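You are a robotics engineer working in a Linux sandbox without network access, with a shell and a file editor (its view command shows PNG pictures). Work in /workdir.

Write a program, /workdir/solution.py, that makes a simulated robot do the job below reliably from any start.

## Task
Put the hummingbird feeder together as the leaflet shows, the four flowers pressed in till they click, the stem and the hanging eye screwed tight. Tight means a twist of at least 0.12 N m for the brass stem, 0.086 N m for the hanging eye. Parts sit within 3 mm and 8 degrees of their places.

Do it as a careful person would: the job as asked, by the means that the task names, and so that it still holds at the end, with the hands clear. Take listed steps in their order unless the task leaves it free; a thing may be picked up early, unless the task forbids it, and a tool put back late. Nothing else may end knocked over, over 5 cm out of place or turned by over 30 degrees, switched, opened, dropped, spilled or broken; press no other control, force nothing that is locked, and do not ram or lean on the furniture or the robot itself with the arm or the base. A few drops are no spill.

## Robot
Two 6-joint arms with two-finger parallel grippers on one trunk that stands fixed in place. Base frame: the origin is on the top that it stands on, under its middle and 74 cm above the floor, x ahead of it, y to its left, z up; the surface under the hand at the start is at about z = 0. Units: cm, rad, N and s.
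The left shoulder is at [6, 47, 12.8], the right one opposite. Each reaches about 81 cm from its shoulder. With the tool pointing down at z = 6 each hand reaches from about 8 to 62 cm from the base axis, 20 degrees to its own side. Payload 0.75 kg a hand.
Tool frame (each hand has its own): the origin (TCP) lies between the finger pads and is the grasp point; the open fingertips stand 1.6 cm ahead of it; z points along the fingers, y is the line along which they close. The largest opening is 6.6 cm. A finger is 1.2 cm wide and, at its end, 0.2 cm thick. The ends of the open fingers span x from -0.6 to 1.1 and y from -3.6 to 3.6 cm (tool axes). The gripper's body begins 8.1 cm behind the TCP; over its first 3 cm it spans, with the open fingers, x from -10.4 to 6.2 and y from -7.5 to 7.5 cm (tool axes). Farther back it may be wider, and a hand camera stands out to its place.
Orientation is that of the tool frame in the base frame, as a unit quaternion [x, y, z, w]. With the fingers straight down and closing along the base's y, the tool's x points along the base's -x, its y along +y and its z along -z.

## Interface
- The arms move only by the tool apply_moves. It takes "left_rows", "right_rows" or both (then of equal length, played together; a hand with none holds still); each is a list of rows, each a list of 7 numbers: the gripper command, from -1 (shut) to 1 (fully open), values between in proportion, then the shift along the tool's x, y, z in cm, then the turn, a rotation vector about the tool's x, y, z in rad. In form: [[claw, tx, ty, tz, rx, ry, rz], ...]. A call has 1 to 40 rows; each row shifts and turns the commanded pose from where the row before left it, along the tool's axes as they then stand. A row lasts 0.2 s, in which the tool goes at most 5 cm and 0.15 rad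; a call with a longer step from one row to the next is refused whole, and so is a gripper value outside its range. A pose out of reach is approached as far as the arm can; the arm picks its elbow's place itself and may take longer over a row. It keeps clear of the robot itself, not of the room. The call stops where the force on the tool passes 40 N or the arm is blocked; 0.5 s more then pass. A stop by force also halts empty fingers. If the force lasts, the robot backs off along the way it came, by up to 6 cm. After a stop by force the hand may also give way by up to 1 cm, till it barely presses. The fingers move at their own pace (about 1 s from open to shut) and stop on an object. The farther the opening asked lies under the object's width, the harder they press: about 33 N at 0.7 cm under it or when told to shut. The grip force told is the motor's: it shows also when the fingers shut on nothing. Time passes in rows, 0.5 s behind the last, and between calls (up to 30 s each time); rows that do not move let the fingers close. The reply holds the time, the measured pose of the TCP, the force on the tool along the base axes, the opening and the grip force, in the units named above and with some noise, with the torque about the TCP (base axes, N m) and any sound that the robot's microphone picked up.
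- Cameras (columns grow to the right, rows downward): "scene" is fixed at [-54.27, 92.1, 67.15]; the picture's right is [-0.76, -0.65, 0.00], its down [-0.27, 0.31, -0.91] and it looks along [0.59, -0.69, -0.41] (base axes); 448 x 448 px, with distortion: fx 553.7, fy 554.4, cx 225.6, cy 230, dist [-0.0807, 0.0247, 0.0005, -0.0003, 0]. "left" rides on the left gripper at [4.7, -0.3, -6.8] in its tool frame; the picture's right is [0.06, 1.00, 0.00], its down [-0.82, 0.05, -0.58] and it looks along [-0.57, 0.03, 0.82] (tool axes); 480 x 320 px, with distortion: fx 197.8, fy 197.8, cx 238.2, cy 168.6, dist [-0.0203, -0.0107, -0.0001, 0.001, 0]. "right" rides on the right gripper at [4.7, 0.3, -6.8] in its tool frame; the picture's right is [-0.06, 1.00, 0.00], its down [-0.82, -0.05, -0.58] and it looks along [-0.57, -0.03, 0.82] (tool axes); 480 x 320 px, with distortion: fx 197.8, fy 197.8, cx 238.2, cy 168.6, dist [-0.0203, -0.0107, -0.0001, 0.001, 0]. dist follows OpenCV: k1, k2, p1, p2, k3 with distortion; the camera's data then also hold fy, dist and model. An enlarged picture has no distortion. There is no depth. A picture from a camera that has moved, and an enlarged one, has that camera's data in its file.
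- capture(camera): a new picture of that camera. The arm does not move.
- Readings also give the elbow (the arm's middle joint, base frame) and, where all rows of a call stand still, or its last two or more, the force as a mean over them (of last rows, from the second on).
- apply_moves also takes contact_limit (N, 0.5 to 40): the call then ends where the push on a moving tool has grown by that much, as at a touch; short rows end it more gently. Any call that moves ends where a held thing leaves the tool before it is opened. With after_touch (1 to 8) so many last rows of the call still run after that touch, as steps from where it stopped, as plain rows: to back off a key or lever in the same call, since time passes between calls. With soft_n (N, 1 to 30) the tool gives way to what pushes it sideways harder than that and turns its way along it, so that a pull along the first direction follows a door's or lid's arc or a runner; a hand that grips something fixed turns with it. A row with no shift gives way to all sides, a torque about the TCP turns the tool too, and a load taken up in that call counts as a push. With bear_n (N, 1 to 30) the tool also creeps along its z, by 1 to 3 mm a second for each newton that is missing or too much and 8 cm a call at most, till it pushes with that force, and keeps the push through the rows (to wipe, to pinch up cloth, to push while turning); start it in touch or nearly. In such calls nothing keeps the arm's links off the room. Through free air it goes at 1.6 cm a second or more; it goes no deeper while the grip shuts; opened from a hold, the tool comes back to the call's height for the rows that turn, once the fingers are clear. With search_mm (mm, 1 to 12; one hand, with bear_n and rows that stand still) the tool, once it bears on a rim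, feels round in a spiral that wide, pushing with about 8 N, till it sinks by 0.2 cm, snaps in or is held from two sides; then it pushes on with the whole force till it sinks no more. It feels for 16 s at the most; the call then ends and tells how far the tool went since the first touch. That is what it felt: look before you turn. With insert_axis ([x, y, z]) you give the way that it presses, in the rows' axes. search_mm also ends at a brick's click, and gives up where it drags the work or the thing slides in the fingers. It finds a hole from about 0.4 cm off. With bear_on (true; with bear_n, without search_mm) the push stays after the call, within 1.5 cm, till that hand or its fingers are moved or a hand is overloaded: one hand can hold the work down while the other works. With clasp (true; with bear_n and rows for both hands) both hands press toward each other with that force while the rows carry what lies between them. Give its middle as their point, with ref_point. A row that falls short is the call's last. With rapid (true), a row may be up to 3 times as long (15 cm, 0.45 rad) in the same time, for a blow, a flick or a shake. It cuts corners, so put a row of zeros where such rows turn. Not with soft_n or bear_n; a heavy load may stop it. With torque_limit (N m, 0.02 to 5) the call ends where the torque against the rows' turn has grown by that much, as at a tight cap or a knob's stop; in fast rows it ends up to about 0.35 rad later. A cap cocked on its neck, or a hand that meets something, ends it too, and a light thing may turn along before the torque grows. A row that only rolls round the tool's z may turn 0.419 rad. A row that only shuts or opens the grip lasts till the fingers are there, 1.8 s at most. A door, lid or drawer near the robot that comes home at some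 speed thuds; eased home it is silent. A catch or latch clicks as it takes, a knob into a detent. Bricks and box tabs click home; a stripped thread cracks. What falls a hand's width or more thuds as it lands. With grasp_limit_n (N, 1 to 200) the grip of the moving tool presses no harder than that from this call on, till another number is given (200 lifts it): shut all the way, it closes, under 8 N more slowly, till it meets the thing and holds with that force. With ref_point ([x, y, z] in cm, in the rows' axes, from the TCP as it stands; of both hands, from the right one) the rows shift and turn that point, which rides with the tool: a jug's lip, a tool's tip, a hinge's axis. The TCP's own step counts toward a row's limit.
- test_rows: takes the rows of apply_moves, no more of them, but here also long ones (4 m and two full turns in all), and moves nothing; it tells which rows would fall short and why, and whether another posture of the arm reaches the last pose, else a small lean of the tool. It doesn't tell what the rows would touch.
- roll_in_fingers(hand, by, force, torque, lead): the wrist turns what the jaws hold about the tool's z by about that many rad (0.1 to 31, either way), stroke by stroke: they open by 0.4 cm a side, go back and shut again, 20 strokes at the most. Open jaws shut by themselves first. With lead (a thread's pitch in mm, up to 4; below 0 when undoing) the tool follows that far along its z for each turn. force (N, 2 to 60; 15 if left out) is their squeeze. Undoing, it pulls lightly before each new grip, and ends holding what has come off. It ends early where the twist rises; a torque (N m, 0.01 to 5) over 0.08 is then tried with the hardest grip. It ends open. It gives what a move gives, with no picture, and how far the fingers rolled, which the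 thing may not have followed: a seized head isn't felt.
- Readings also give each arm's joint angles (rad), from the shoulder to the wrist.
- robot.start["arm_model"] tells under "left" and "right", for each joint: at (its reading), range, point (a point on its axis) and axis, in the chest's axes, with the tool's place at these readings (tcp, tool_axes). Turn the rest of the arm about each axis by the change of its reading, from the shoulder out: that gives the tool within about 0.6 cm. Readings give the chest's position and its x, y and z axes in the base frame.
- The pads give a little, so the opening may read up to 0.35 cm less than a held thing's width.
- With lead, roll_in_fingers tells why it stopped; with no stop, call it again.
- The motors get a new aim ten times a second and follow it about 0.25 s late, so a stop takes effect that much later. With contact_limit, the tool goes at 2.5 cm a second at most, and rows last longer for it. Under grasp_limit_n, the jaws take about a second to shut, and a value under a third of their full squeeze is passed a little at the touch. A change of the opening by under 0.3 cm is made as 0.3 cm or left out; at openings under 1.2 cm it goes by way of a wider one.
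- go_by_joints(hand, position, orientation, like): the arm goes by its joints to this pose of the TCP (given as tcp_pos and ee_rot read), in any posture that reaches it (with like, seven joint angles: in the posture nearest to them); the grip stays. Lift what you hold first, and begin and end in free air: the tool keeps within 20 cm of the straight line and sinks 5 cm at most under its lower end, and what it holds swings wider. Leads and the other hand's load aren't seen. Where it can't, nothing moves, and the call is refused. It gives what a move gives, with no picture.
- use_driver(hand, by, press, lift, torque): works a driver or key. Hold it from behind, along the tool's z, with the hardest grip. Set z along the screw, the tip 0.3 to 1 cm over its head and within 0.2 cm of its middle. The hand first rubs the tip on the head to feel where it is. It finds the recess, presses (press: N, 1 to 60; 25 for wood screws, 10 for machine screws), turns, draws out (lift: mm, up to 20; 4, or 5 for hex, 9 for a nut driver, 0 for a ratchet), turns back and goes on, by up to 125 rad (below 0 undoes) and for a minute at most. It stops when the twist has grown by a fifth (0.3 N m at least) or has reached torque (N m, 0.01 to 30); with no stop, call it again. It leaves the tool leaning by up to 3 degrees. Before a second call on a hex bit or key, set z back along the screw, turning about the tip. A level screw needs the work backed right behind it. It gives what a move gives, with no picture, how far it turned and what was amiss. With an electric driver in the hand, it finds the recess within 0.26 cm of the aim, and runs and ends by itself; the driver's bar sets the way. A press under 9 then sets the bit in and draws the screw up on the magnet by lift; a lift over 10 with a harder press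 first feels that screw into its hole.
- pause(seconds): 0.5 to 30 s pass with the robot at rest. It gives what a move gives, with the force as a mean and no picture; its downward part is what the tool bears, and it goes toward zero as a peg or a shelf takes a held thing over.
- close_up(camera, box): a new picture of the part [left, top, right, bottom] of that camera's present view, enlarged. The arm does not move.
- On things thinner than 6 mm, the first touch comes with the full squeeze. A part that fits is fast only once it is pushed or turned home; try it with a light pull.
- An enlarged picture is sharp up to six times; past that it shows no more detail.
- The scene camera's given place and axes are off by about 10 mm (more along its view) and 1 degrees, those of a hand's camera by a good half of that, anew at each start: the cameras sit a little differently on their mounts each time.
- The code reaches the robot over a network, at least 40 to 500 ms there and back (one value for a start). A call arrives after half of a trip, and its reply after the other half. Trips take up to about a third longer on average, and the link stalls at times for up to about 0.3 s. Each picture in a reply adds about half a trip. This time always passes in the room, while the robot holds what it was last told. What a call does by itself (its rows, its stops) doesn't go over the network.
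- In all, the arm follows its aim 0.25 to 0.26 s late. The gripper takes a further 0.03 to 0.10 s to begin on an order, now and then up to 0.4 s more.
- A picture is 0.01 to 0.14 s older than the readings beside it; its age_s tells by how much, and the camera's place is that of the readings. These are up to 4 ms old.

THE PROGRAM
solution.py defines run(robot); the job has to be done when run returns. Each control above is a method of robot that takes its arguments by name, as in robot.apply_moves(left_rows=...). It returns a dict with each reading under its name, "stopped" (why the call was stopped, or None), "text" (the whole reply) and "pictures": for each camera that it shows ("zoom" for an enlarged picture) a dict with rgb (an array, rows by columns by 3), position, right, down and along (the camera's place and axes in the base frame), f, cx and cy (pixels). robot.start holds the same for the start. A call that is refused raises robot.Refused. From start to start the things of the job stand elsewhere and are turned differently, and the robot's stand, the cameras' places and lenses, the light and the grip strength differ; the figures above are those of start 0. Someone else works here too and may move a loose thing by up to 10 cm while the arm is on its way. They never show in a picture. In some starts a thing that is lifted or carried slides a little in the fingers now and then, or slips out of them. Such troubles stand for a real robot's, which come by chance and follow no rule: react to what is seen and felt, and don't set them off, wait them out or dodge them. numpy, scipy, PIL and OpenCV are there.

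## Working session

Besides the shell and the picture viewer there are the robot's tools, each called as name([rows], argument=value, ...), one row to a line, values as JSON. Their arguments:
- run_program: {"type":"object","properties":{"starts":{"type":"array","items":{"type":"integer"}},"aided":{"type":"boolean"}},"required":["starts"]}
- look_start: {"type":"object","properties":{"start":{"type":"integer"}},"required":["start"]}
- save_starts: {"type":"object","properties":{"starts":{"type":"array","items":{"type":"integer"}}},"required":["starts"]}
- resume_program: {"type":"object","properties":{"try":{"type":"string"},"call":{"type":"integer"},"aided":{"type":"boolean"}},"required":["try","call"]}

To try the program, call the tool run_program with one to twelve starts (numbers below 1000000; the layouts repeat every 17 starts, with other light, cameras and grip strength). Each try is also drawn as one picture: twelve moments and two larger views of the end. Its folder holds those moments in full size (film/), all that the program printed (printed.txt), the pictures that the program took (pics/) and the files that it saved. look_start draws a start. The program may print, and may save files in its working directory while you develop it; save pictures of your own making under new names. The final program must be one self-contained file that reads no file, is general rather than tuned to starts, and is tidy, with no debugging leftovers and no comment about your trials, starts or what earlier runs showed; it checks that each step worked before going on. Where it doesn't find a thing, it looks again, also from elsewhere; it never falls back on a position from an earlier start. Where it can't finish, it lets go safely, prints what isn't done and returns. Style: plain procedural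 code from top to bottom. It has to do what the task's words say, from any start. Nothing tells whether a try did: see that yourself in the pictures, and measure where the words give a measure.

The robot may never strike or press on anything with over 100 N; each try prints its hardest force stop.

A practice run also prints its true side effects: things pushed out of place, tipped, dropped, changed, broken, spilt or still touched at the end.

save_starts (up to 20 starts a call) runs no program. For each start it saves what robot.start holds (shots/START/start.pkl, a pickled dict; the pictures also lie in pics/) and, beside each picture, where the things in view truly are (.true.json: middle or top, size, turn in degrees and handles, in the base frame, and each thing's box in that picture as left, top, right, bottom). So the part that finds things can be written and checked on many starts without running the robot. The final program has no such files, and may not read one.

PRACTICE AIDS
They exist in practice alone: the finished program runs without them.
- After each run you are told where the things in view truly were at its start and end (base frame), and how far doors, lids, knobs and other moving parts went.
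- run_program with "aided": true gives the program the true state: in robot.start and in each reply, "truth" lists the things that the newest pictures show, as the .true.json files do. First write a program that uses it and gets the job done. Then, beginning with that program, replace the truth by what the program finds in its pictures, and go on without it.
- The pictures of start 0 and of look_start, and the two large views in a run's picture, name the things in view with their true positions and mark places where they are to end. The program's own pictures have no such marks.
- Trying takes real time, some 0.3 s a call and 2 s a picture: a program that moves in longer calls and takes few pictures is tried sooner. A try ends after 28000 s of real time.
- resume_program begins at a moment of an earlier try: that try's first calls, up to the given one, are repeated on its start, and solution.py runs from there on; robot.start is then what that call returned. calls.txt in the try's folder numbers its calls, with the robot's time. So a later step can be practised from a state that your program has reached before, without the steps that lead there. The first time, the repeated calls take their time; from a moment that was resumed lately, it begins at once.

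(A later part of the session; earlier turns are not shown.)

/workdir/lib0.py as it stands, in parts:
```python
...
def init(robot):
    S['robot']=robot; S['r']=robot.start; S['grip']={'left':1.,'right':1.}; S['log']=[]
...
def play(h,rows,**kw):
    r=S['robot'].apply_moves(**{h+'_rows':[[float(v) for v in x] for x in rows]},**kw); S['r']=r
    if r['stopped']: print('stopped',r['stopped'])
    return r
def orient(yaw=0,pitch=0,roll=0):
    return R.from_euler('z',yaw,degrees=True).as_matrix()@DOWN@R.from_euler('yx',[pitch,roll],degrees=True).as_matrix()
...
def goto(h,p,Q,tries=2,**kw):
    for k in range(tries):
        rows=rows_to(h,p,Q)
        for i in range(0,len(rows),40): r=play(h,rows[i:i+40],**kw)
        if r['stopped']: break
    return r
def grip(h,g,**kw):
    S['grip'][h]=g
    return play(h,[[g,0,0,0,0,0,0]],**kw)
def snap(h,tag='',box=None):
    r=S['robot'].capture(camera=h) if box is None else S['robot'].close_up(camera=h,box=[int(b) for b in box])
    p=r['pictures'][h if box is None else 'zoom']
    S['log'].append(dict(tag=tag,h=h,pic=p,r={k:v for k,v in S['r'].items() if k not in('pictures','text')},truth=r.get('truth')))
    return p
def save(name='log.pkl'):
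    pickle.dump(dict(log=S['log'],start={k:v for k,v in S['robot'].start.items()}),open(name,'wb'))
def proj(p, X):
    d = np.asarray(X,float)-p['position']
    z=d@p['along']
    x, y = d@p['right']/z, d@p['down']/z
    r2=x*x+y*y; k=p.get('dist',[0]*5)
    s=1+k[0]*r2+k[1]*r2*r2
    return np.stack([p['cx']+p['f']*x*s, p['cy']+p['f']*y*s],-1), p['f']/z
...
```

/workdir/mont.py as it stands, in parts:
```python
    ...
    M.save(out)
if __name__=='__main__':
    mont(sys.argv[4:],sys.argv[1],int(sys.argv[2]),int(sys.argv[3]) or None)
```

View /workdir/m1.png

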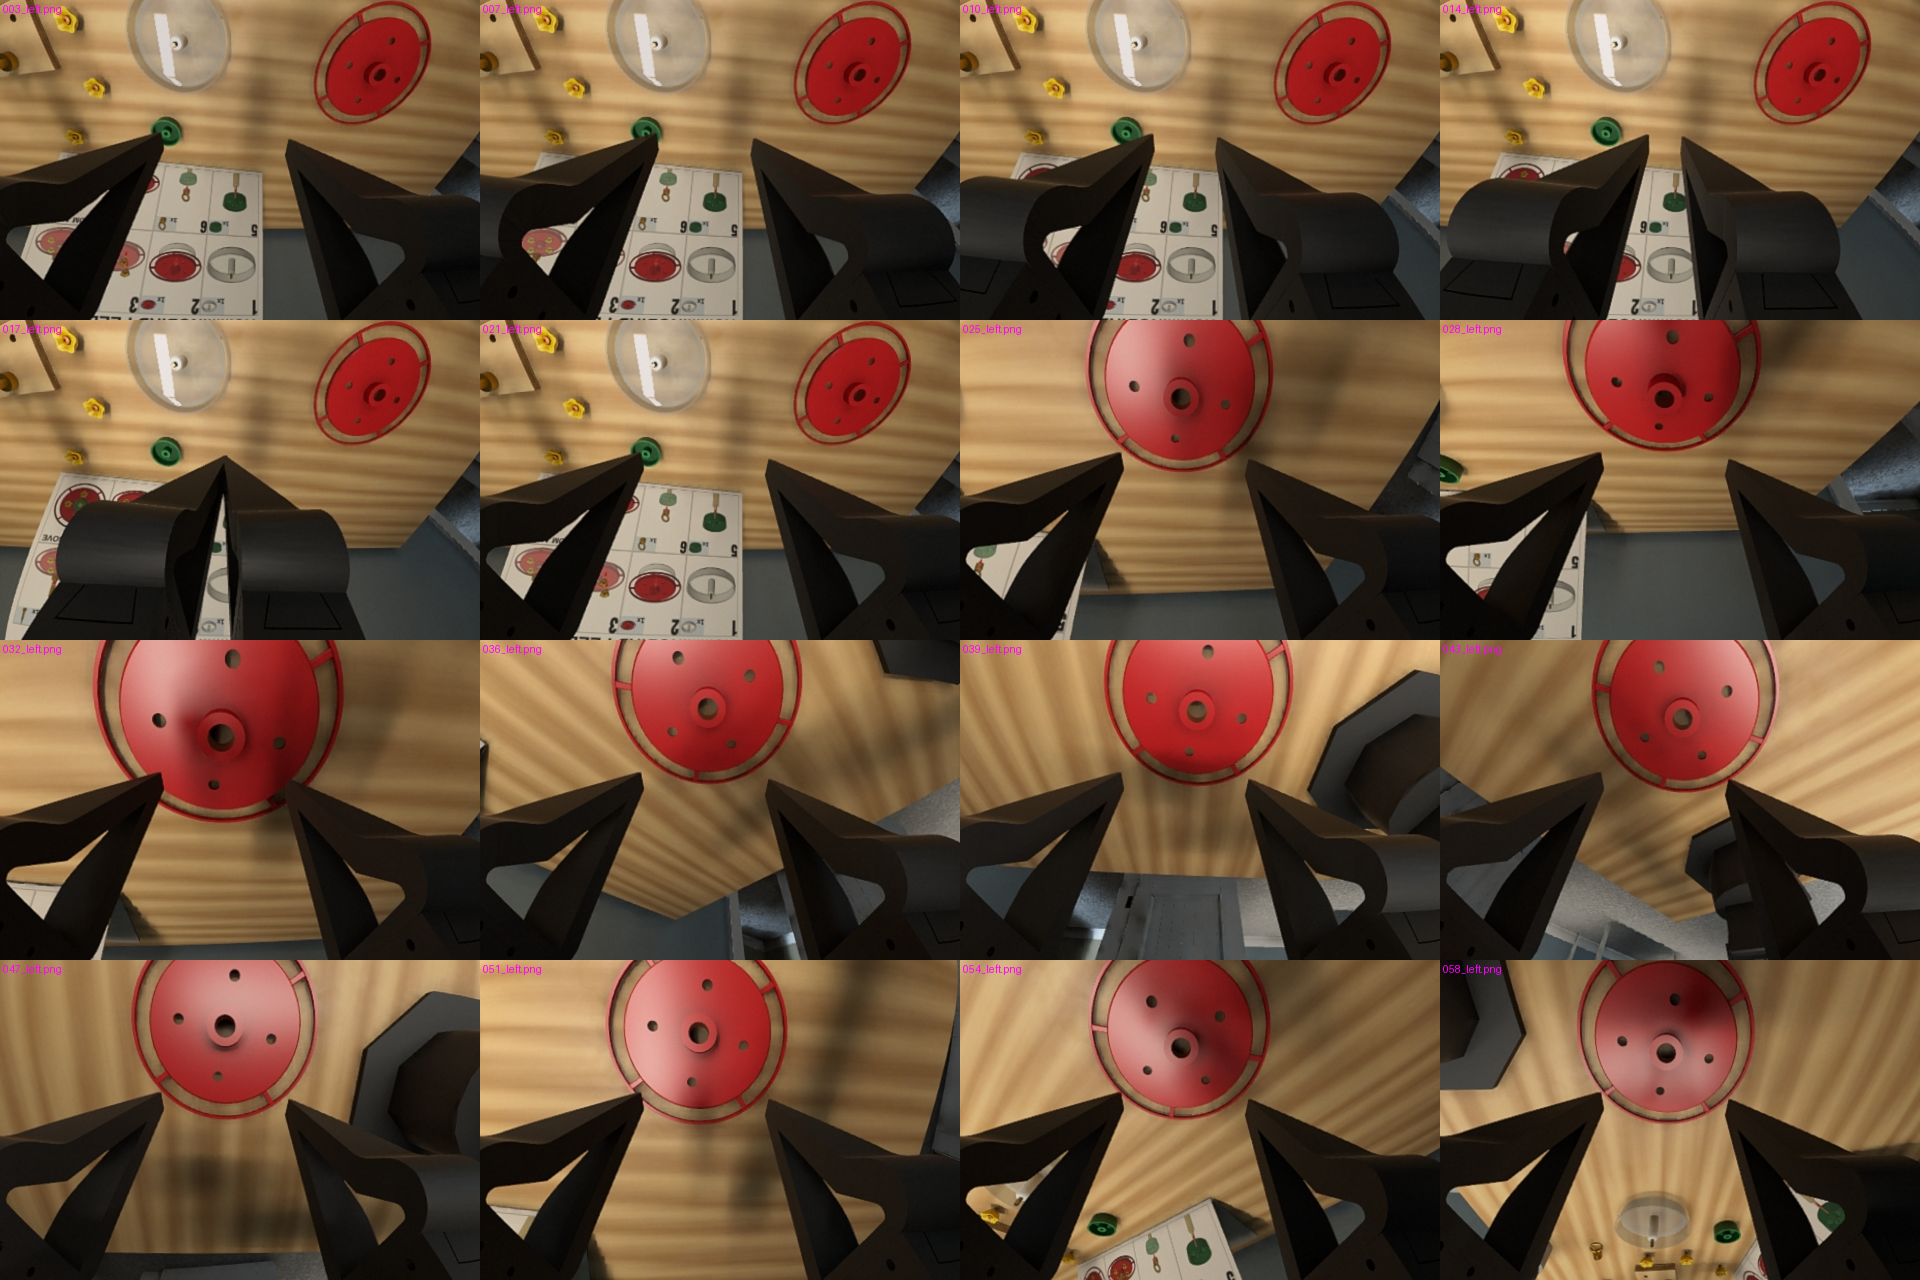

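```bash
cd /workdir; cat > meas.py <<'E'
import json,sys,numpy as np,cv2
# rectified side view: plane through part's axis facing the camera, with a cm grid
def side(f,c,w,z0,z1,s=130,du=0,dz=0):
    p=json.load(open(f.replace('.png','.json')));im=cv2.imread(f)
    P=np.array(p['position']);c=np.array([c[0],c[1],0.])
    v=c-P;v[2]=0;v/=np.linalg.norm(v);u=np.cross(v,[0,0,1])
    a,b=np.meshgrid(np.arange(-w,w,1/s),np.arange(z1,z0,-1/s))
    X=c+(a[...,None]+du)*u+(b[...,None]+dz)*np.array([0,0,1.])-P
    z=X@p['along'];o=cv2.remap(im,(p['cx']+p['f']*(X@p['right'])/z).astype('f4'),(p['cy']+p['f']*(X@p['down'])/z).astype('f4'),cv2.INTER_CUBIC)
    for k in np.arange(np.ceil(-w*2)/2,w,.5): cv2.line(o,(int((k+w)*s),0),(int((k+w)*s),o.shape[0] if k==int(k) else 12),(255,120,0),1)
    for k in np.arange(np.ceil(z0*2)/2,z1,.5):
        cv2.line(o,(0,int((z1-k)*s)),(o.shape[1] if k==int(k) else 12,int((z1-k)*s)),(255,120,0),1);cv2.putText(o,'%g'%k,(14,int((z1-k)*s)),0,.4,(255,0,255))
    print(f,'elev',np.degrees(np.arctan2(P[2],np.linalg.norm((c-P)[:2]))))
    return o
def hs(L):
    H=max(i.shape[0] for i in L); return np.hstack([np.pad(i,((0,H-i.shape[0]),(0,0),(0,0))) for i in L])
if __name__=='__main__':
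    d='runs/004_start10/pics/'
    A=side(d+'007_zoom.png',(35.3,-3.6),3,-2,4)
    B=side(d+'003_zoom.png',(43.1,6.4),4,-2,4)
    cv2.imwrite('m1.png',hs([A,B]))
E
python3 meas.py
```

```text
runs/004_start10/pics/007_zoom.png elev 21.867800823029775
runs/004_start10/pics/003_zoom.png elev 23.288767271601728
```

View /workdir/m1.png

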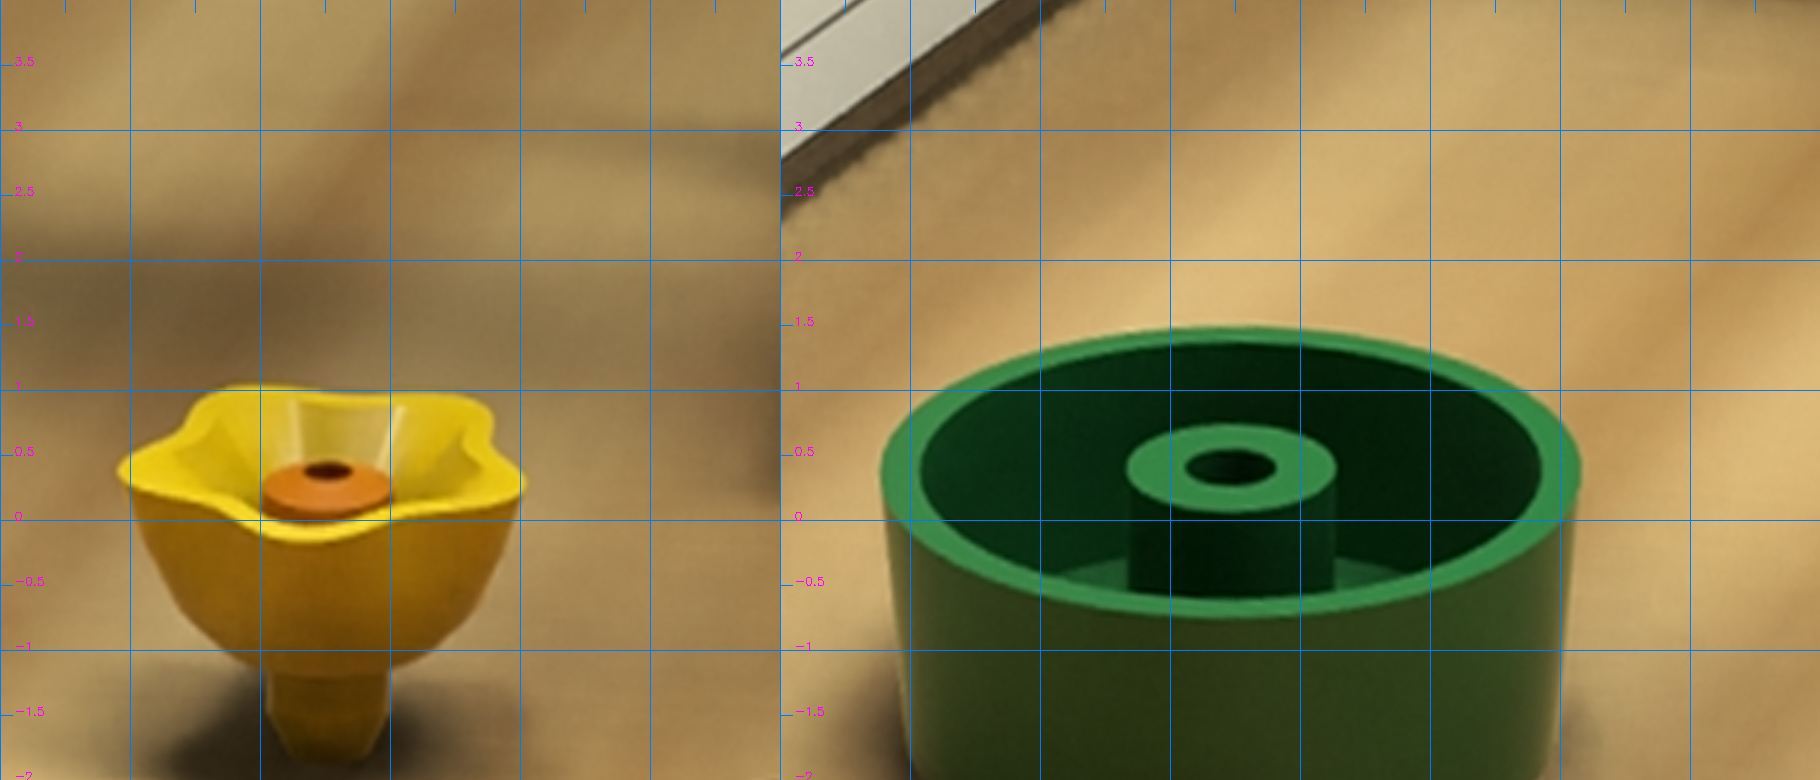

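```bash
cd /workdir; cat > m2.py <<'E'
from meas import *
d='runs/004_start10/pics/'
A=side(d+'001_zoom.png',(28.5,10.6),8,-3,7,s=70,du=-.5,dz=-1.55)
B=side(d+'008_zoom.png',(31.1,-15.7),2.5,0,14,s=70,du=-.5,dz=-1.8)
C=side(d+'007_zoom.png',(28.5,10.6),2,3,7,s=100,du=-.5,dz=-1.55)
cv2.imwrite('m1.png',hs([A,B,C]))
E
python3 m2.py
```

```text
runs/004_start10/pics/001_zoom.png elev 25.09908926876917
runs/004_start10/pics/008_zoom.png elev 20.021029993947238
runs/004_start10/pics/007_zoom.png elev 25.09908926876917
```

View /workdir/m1.png

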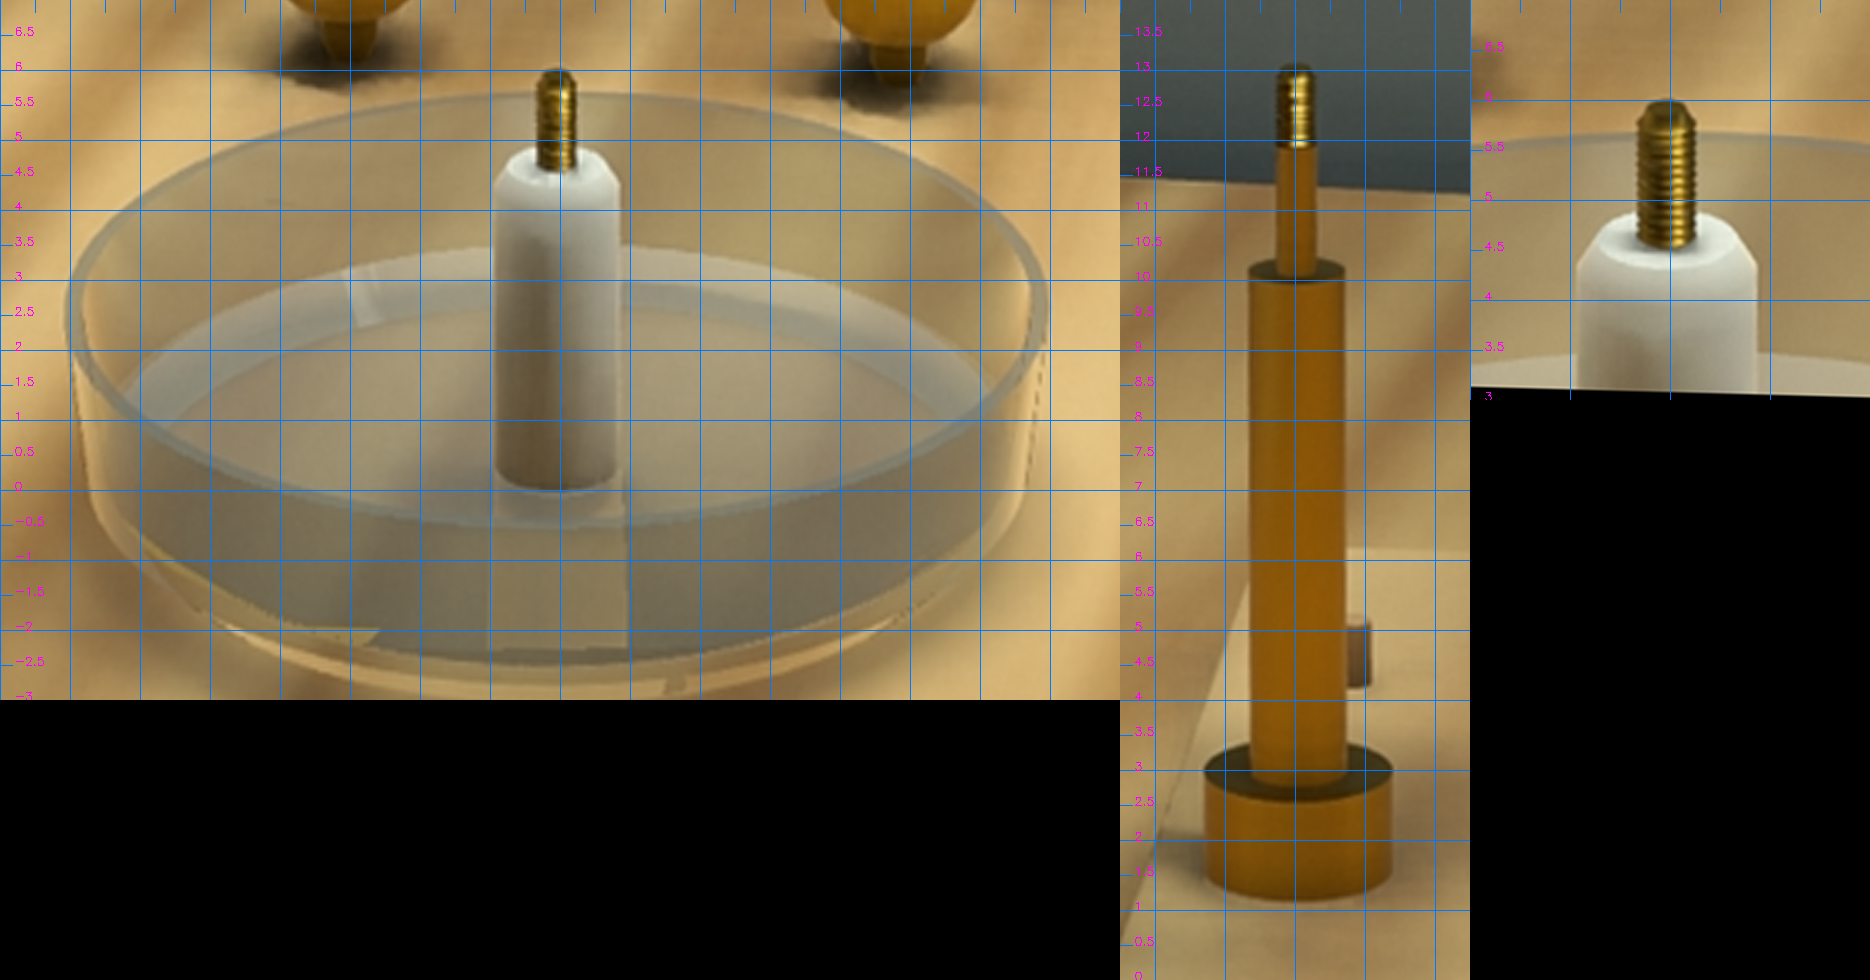

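```bash
cd /workdir; cat > m2.py <<'E'
from meas import *
d='runs/004_start10/pics/'
A=side(d+'002_zoom.png',(31.3,41.4),10.5,-7,7,s=55,du=-.3,dz=-1.1)
B=side(d+'009_zoom.png',(15.2,-0.8),2.5,-2,3,s=100,du=-.5,dz=-1.6)
C=cv2.imread('runs/004_start7/pics/009_zoom.png')
cv2.imwrite('m1.png',hs([A,np.vstack([B[:,:448],C[80:400]])]))
E
python3 m2.py
```

```text
runs/004_start10/pics/002_zoom.png elev 34.276219526204514
runs/004_start10/pics/009_zoom.png elev 23.013141197081637
```

View /workdir/m1.png

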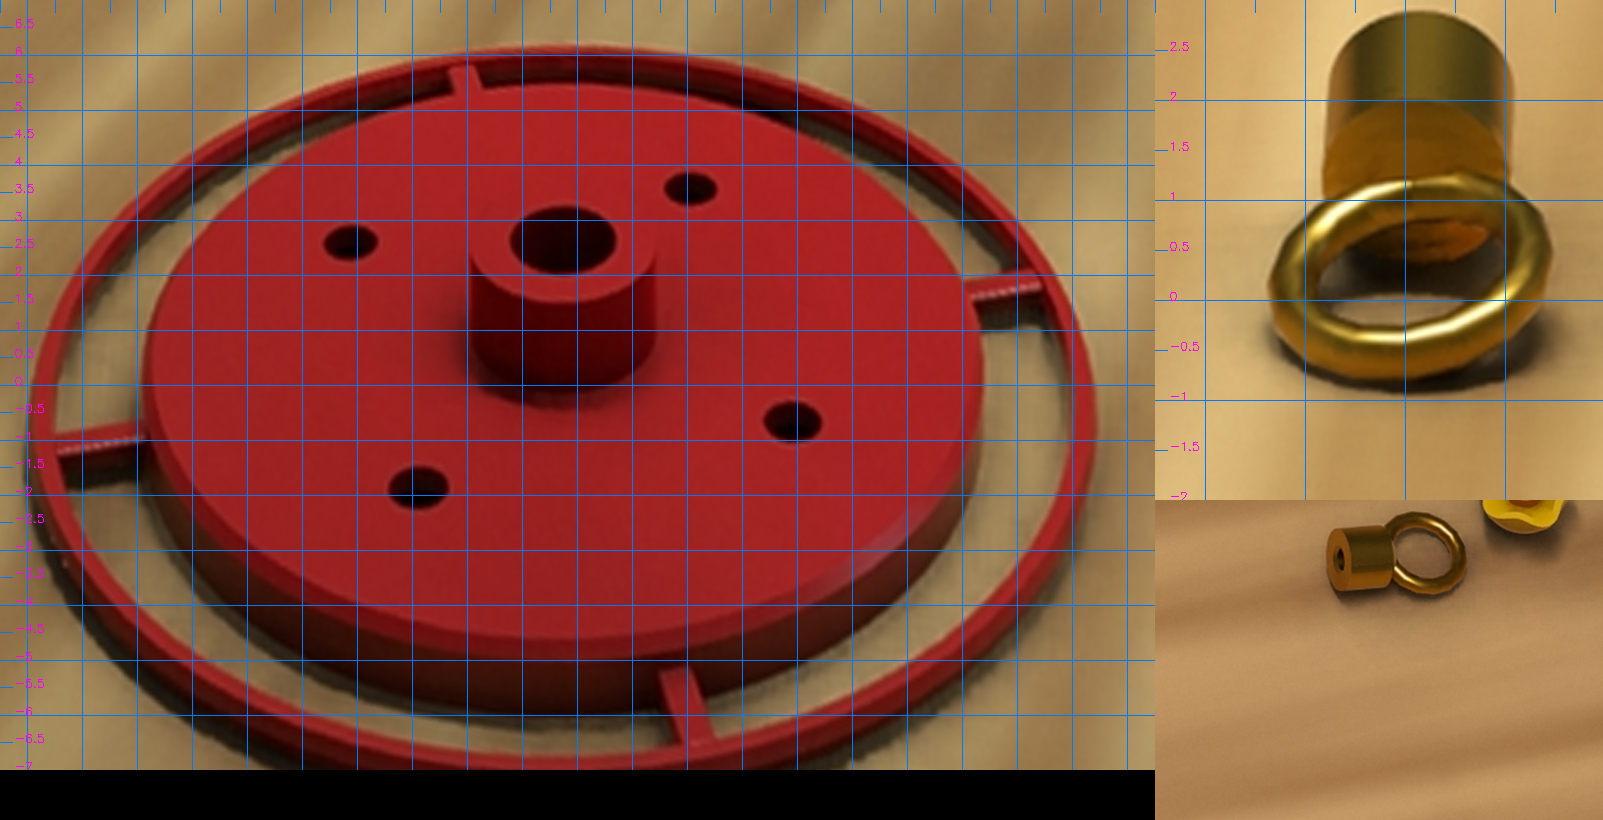

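```bash
cd /workdir; cat > fit1.py <<'E'
import pickle,numpy as np,cv2,sys
from scipy.optimize import least_squares
from scipy.ndimage import map_coordinates as mc
from scipy.spatial.transform import Rotation as R
np.set_printoptions(precision=2, suppress=True, linewidth=170)
def pj(p,Xc):
    x,y=Xc[...,0]/Xc[...,2],Xc[...,1]/Xc[...,2]
    k=p.get('dist',[0]*5);r2=x*x+y*y;s=1+k[0]*r2+k[1]*r2*r2
    return np.stack([p['cx']+p['f']*(x*s+2*k[2]*x*y+k[3]*(r2+2*x*x)),p['cy']+p.get('fy',p['f'])*(y*s+k[2]*(r2+2*y*y)+2*k[3]*x*y)],-1)
def cam(p): return np.array(p['position']),np.array([p['right'],p['down'],p['along']]).T
def red(rgb):
    f=cv2.GaussianBlur(rgb.astype('f4'),(0,0),.6);r,g,b=f[...,0],f[...,1],f[...,2]
    return np.clip(((r-g)-1.6*(g-b))/(r+g+b+30)*10,-1,1)
G0=dict(Ro=9.7,zo=.5,Ri=9.2,Rd=7.6,zd=.8,Rh=4.7,zh=1.05,rh=.51,rb=.97,zb=2.7)
def model(g,yaw):
    C=[(0,0,g['zo'],g['Ro'],90,1),(0,0,g['zo'],g['Ri'],90,-1),(0,0,g['zd'],g['Rd'],90,1),(0,0,g['zb'],g['rb'],24,-1)]
    C+=[(g['Rh']*np.cos(yaw+i*np.pi/2),g['Rh']*np.sin(yaw+i*np.pi/2),g['zh'],g['rh'],16,-1) for i in range(4)]
    P=[];N=[];I=[]
    for j,(x,y,z,r,n,s) in enumerate(C):
        a=np.arange(n)*2*np.pi/n;u=np.stack([np.cos(a),np.sin(a),0*a],1)
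        P.append([x,y,z]+r*u);N.append(u*s);I+=[j]*n
    return np.vstack(P),np.vstack(N),np.array(I)
def fit(p,c,yaw,g=G0,show=None):
    t,Q=cam(p);sc=red(p['rgb']);P,N,I=model(g,yaw);P=P+c
    gray=cv2.GaussianBlur(p['rgb'].astype('f4'),(0,0),.6)
    def to(x,X): return (X-t-x[:3])@(R.from_rotvec(x[3:]).as_matrix()@Q)
    x=np.zeros(6)
    m=(sc>0.3).astype('u1')
    # coarse: shift by best overlap
    best=None
    u=pj(p,to(x,P));ui=pj(p,to(x,P-N*.2));uo=pj(p,to(x,P+N*.2))
    for dx in range(-30,31,1):
        for dy in range(-30,31,1):
            v=(mc(sc,(ui+[dx,dy]).T[::-1],order=0)-mc(sc,(uo+[dx,dy]).T[::-1],order=0)).sum()
            if best is None or v>best[0]: best=(v,dx,dy)
    x=least_squares(lambda x:np.r_[(pj(p,to(x,P))-u-best[1:]).ravel(),x[:3]*10],x).x
    for w in (6,4,3,2,2,2):
        u=pj(p,to(x,P));n=pj(p,to(x,P+N*.01))-u
        T=np.cross(N,[0,0,1]);tt=pj(p,to(x,P+T*.01))-u;nn=np.stack([tt[:,1],-tt[:,0]],1);nn*=np.sign((nn*n).sum(1))[:,None];nn/=np.linalg.norm(nn,axis=1)[:,None]
        s=np.arange(-w,w+.01,.1);q=u[:,None]+s[None,:,None]*nn[:,None]
        def prof(im): return mc(im,(q-nn[:,None]*.7).transpose(2,0,1)[::-1],order=1,cval=np.nan)-mc(im,(q+nn[:,None]*.7).transpose(2,0,1)[::-1],order=1,cval=np.nan)
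        e=np.nan_to_num(prof(sc))
        if w<=2:
            e2=np.nan_to_num(np.sqrt(sum(prof(gray[...,k])**2 for k in range(3))))
            e=np.where(e.max(1)[:,None]>.3,e2/30,0)
        k=e.argmax(1);ok=(e.max(1)>.4)&(k>0)&(k<len(s)-1)
        away=((P-t-x[:3])*N).sum(1)>-.1*np.linalg.norm(P-t,axis=1)
        ok&=away|(I>=3)
        tgt=u+s[k][:,None]*nn
        x=least_squares(lambda x:((pj(p,to(x,P))-tgt)*nn).sum(1)[ok],x,loss='cauchy',f_scale=.4).x
    res=((pj(p,to(x,P))-tgt)*nn).sum(1)[ok]
    if show is not None:
        im=cv2.resize(p['rgb'][...,::-1],None,fx=2,fy=2,interpolation=cv2.INTER_CUBIC)
        for a,o in zip(pj(p,to(x,P)),ok): cv2.circle(im,tuple(((a+.5)*2-.5).round().astype(int)),1,(0,255,0) if o else (255,0,0),-1)
        show.append(im[:360,100:800])
    return x,(tgt,nn,ok),np.median(abs(res))
if __name__=='__main__':
    D=pickle.load(open(sys.argv[1],'rb'));T=[t for t in D['start']['truth'] if 'cover' in t['name']][0]
    c=np.array([*T['centre'][:2],0]);yaw=np.radians(T['yaw']);show=[];out=[]
    for L in D['log']:
        if L['tag']!='cov':continue
        x,obs,r=fit(L['pic'],c,yaw,show=show);out.append((L,x,obs))
        print(x[:3],np.degrees(x[3:]),obs[2].sum(),round(r,2),np.array(L['r'][L['h']+'_joint angles']))
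    cv2.imwrite('m1.png',np.vstack([np.hstack(show[i:i+2]) for i in (0,4)]))
    keys=[k for k in G0 if k not in('Ro','zo')]
    def res(v):
        g=dict(G0,**dict(zip(keys,v)));P,N,I=model(g,yaw);P=P+c;o=[]
        for i,(L,x,(tgt,nn,ok)) in enumerate(out):
            x=v[len(keys)+6*i:][:6];t,Q=cam(L['pic'])
            o.append(((pj(L['pic'],(P-t-x[:3])@(R.from_rotvec(x[3:]).as_matrix()@Q))-tgt)*nn).sum(1)[ok])
        return np.concatenate(o)
    v=least_squares(res,np.r_[[G0[k] for k in keys],np.concatenate([o[1] for o in out])],loss='cauchy',f_scale=.3).x
    print(dict(zip(keys,v.round(3))),np.median(abs(res(v))))
    X=v[len(keys):].reshape(-1,6)
    for x in X: print(x[:3],np.degrees(x[3:]))
    pickle.dump((X,[o[0] for o in out]),open('fit1.pkl','wb'))
E
python3 fit1.py runs/006_start10/log.pkl
```

```text
[-0.75  1.32  0.91] [ 1.84 -1.57 -1.97] 181 0.36 [ 0.21 -0.27  0.    2.11  0.    1.3   0.2 ]
[-1.07  1.06  0.46] [ 2.48 -2.77 -1.86] 175 0.37 [ 0.37 -0.66  0.    2.45 -0.15  1.02  0.43]
[-0.75  0.8   0.75] [ 2.87 -1.73 -2.45] 167 0.26 [ 0.21 -0.18  0.    2.24  0.    1.09  0.21]
[-1.19 -0.24  0.54] [ 4.15 -1.51 -1.84] 195 0.28 [ 0.19 -0.27  0.    2.1  -0.    1.31  0.98]
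[-0.77 -0.95  0.5 ] [ 4.03 -0.76 -1.76] 200 0.32 [ 0.18 -0.31  0.    2.14  0.    1.31  1.75]
[ 0.37 -0.76  0.92] [ 2.14  0.21 -1.65] 198 0.33 [ 0.2  -0.33  0.    2.16 -0.    1.31  2.65]
[-1.35 -1.36  0.74] [ 5.77 -0.19 -2.  ] 186 0.38 [-0.27 -0.26  0.    2.19  0.35  1.33  1.2 ]
[-2.46 -1.28  1.35] [ 7.27 -5.9  -2.3 ] 146 0.31 [0.14 0.13 0.   1.74 0.05 1.62 0.13]
[0.24 1.03 1.03] [ 2.74 -1.25 -1.83] 187 0.25 [ 0.24 -0.27  0.    2.11 -0.    1.3  -0.56]
[ 3.1   5.25 -2.48] [-9.01  8.3   5.81] 82 0.28 [ 0.26 -0.29  0.    2.13 -0.    1.3  -1.32]
[-0.44  5.05 -1.58] [-11.89  -7.52  -7.9 ] 91 0.37 [ 0.25 -0.32  0.    2.15  0.    1.31 -2.2 ]
[-2.31 -2.08 -4.77] [ -8.12 -14.19 -43.32] 31 0.32 [ 0.18  0.1   0.    1.77  0.06  1.62 -1.4 ]
[-1.31  1.19  0.46] [ 3.09 -0.95 -1.47] 184 0.45 [-0.23 -0.24  0.    2.15  0.35  1.33 -0.33]
[-0.78  0.23  0.99] [ 2.64 -2.94 -2.36] 204 0.28 [ 0.59 -0.09  0.    2.   -0.3   1.44  0.66]
[-0.96  0.93  1.29] [ 2.88 -1.83 -1.18] 203 0.47 [ 0.21 -0.29  0.    1.92  0.    1.51  0.21]
[-0.74  0.77  1.16] [ 3.16 -1.37 -1.65] 187 0.46 [ 0.21 -0.27  0.    2.1   0.    1.29  0.21]
{'Ri': np.float64(9.219), 'Rd': np.float64(7.704), 'zd': np.float64(0.907), 'Rh': np.float64(4.769), 'zh': np.float64(1.147), 'rh': np.float64(0.507), 'rb': np.float64(0.97), 'zb': np.float64(2.744)} 0.16458824955502502
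[-0.73  0.94  1.19] [ 2.87 -1.37 -1.85]
[-1.03  0.89  0.86] [ 2.93 -2.23 -1.8 ]
[-0.68  0.82  1.08] [ 2.79 -1.27 -2.42]
[-1.12 -0.08  0.98] [ 3.65 -1.22 -1.86]
[-0.77 -0.85  0.91] [ 3.64 -0.74 -1.74]
[ 0.16 -1.1   1.14] [ 2.98 -0.41 -1.84]
[-1.09 -0.59  0.98] [ 3.87  0.45 -2.1 ]
[-1.14  0.09  1.61] [ 4.09 -3.01 -2.33]
[0.15 1.04 1.4 ] [ 2.83 -1.39 -1.79]
[ 2.74  5.36 -2.1 ] [-9.03  7.38  6.17]
[ 0.11  4.57 -1.14] [-10.5   -6.25  -8.55]
[-2.22 -2.03 -4.47] [ -8.25 -14.11 -43.32]
[-1.03  1.21  0.73] [ 3.13 -0.22 -1.81]
[-0.7   0.16  1.35] [ 2.58 -2.61 -2.33]
[-0.97  0.92  1.28] [ 2.93 -1.86 -1.15]
[-0.76  0.82  1.2 ] [ 3.06 -1.43 -1.8 ]
```

View /workdir/m1.png

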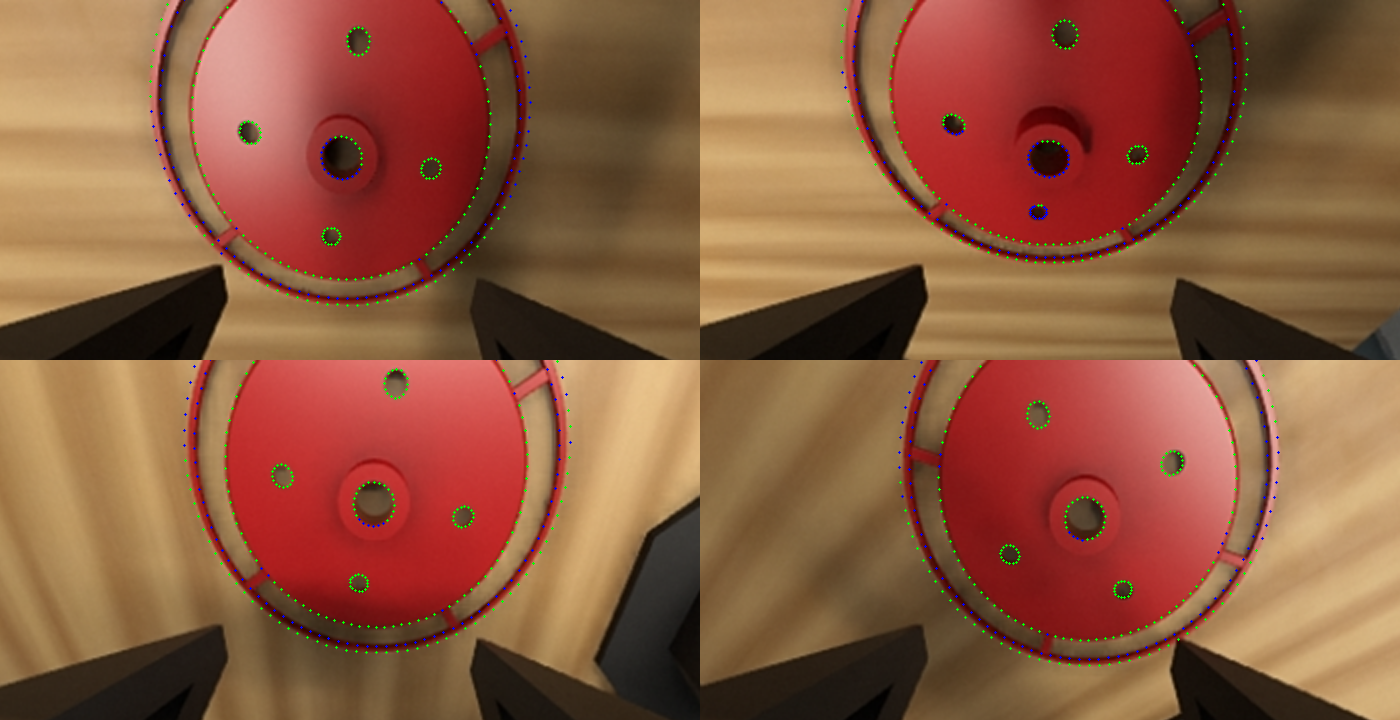

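```bash
cd /workdir; python3 - <<'E'
from PIL import Image
W=Image.new('RGB',(480*4,170*8))
for s in range(16):
    for j,c in enumerate(['left','right']):
        i=s*2+j
        W.paste(Image.open(f'shots/{s}/pics/000_{c}.png').crop((0,0,480,168)),(480*(i%4),170*(i//4)))
W.save('m1.png')
E
```

```text
(no output)
```

View /workdir/m1.png

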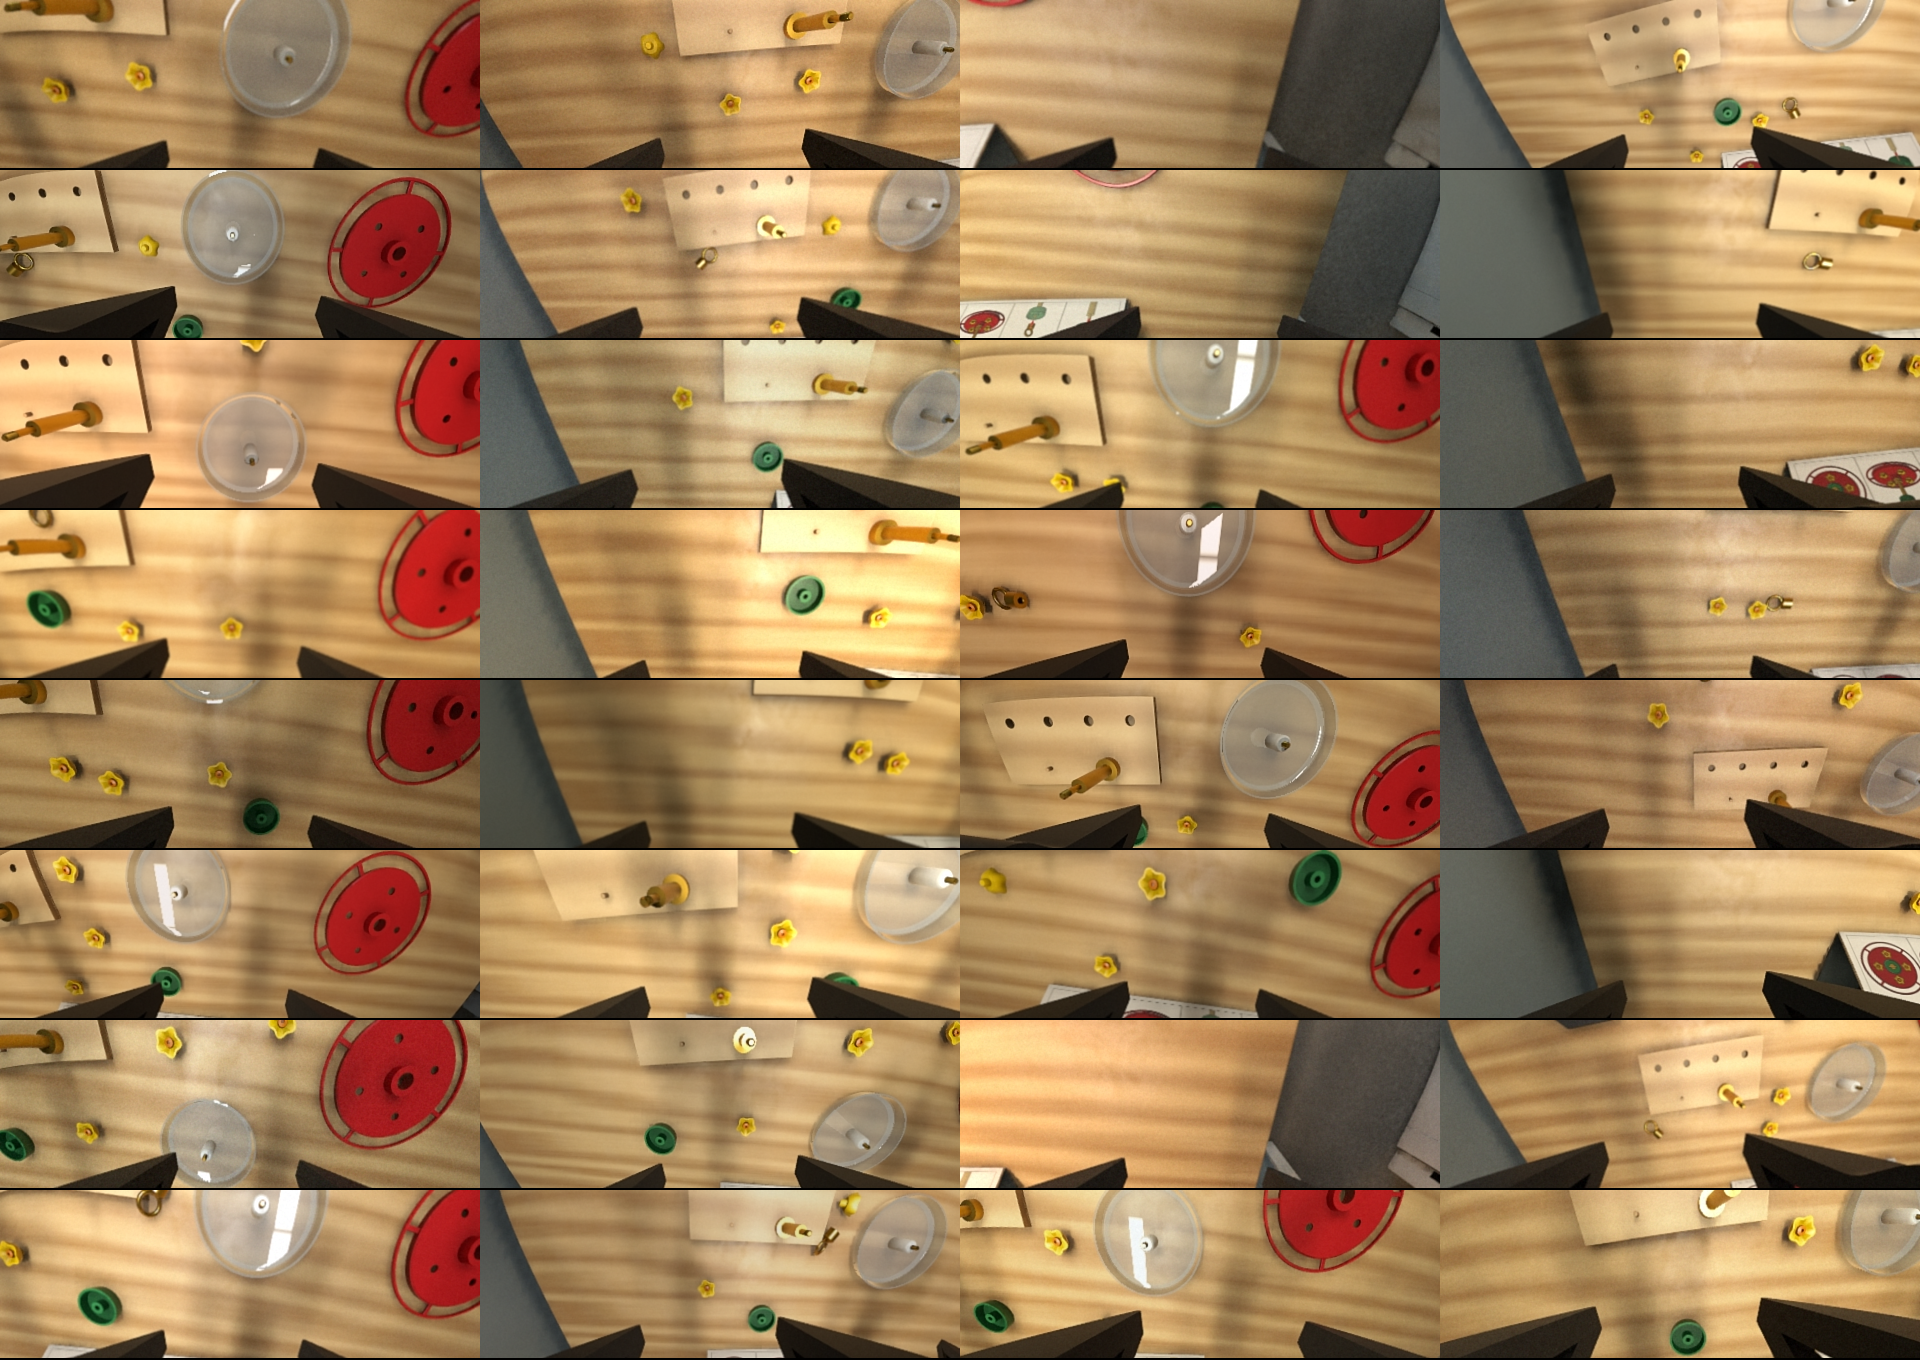

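```bash
cd /workdir; sed -i "s/    S\['log'\].append(dict(tag=tag,h=h,pic=p,/    S['log'].append(dict(tag=tag,h=h,pic=dict(p,rgb=cv2.imencode('.png',p['rgb'])[1]),/" lib0.py
cat lib0.py > solution.py; cat >> solution.py <<'E'
def run(robot):
    init(robot)
    rng=np.random.default_rng(1)
    park={'left':[28,46,26],'right':[28,-42,26]}
    for h in park: goto(h,park[h],orient())
    for h,sg in (('left',1),('right',-1)):
        goto(h,[25,sg*22,26],orient())
        for g in (1,0,-1):
            grip(h,g); play(h,[[g,0,0,0,0,0,0]]*2); snap(h,'g%g'%g); snap(h,'gz%g'%g,[130,80,340,220])
        grip(h,1)
        T=[t for t in robot.start['truth'] if 'leaflet' not in t['name'] and 'block' not in t['name']]
        views=[]
        for yaw in (0,50,100,150,100,30,-30,-80,-130,-80,-30,0):
            for k in range(2):
                c=np.array([rng.uniform(15,36),sg*rng.uniform(-8,32),0])
                a,b=rng.uniform(-22,22,2)
                Q=R.from_euler('xy',[a,b],degrees=True).as_matrix()@orient(yaw+rng.uniform(-15,15),-10)
                d=rng.uniform(19,28)
                p=c-Q[:,2]*d; p[0]=np.clip(p[0],14,36); p[2]=max(p[2],18.5)
                r=goto(h,p,Q,tries=1); play(h,[[1,0,0,0,0,0,0]])
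                snap(h,'v')
        goto(h,park[h],orient())
    save()
E
cat > common.py <<'E'
import pickle,cv2,numpy as np
np.set_printoptions(precision=2, suppress=True, linewidth=170)
def load(f):
    D=pickle.load(open(f,'rb'))
    for L in D['log']:
        if L['pic']['rgb'].ndim<3: L['pic']['rgb']=cv2.imdecode(L['pic']['rgb'],1)
    return D
def grid(ims,cols,out='m1.png'):
    H=max(i.shape[0] for i in ims);W=max(i.shape[1] for i in ims)
    ims=[np.pad(i if i.ndim==3 else np.dstack([i]*3),((0,H-i.shape[0]),(0,W-i.shape[1]),(0,0))) for i in ims]
    ims+= [np.zeros_like(ims[0])]*(-len(ims)%cols)
    cv2.imwrite(out,np.vstack([np.hstack(ims[i:i+cols]) for i in range(0,len(ims),cols)])[...,::-1])
E
```

```text
(no output)
```

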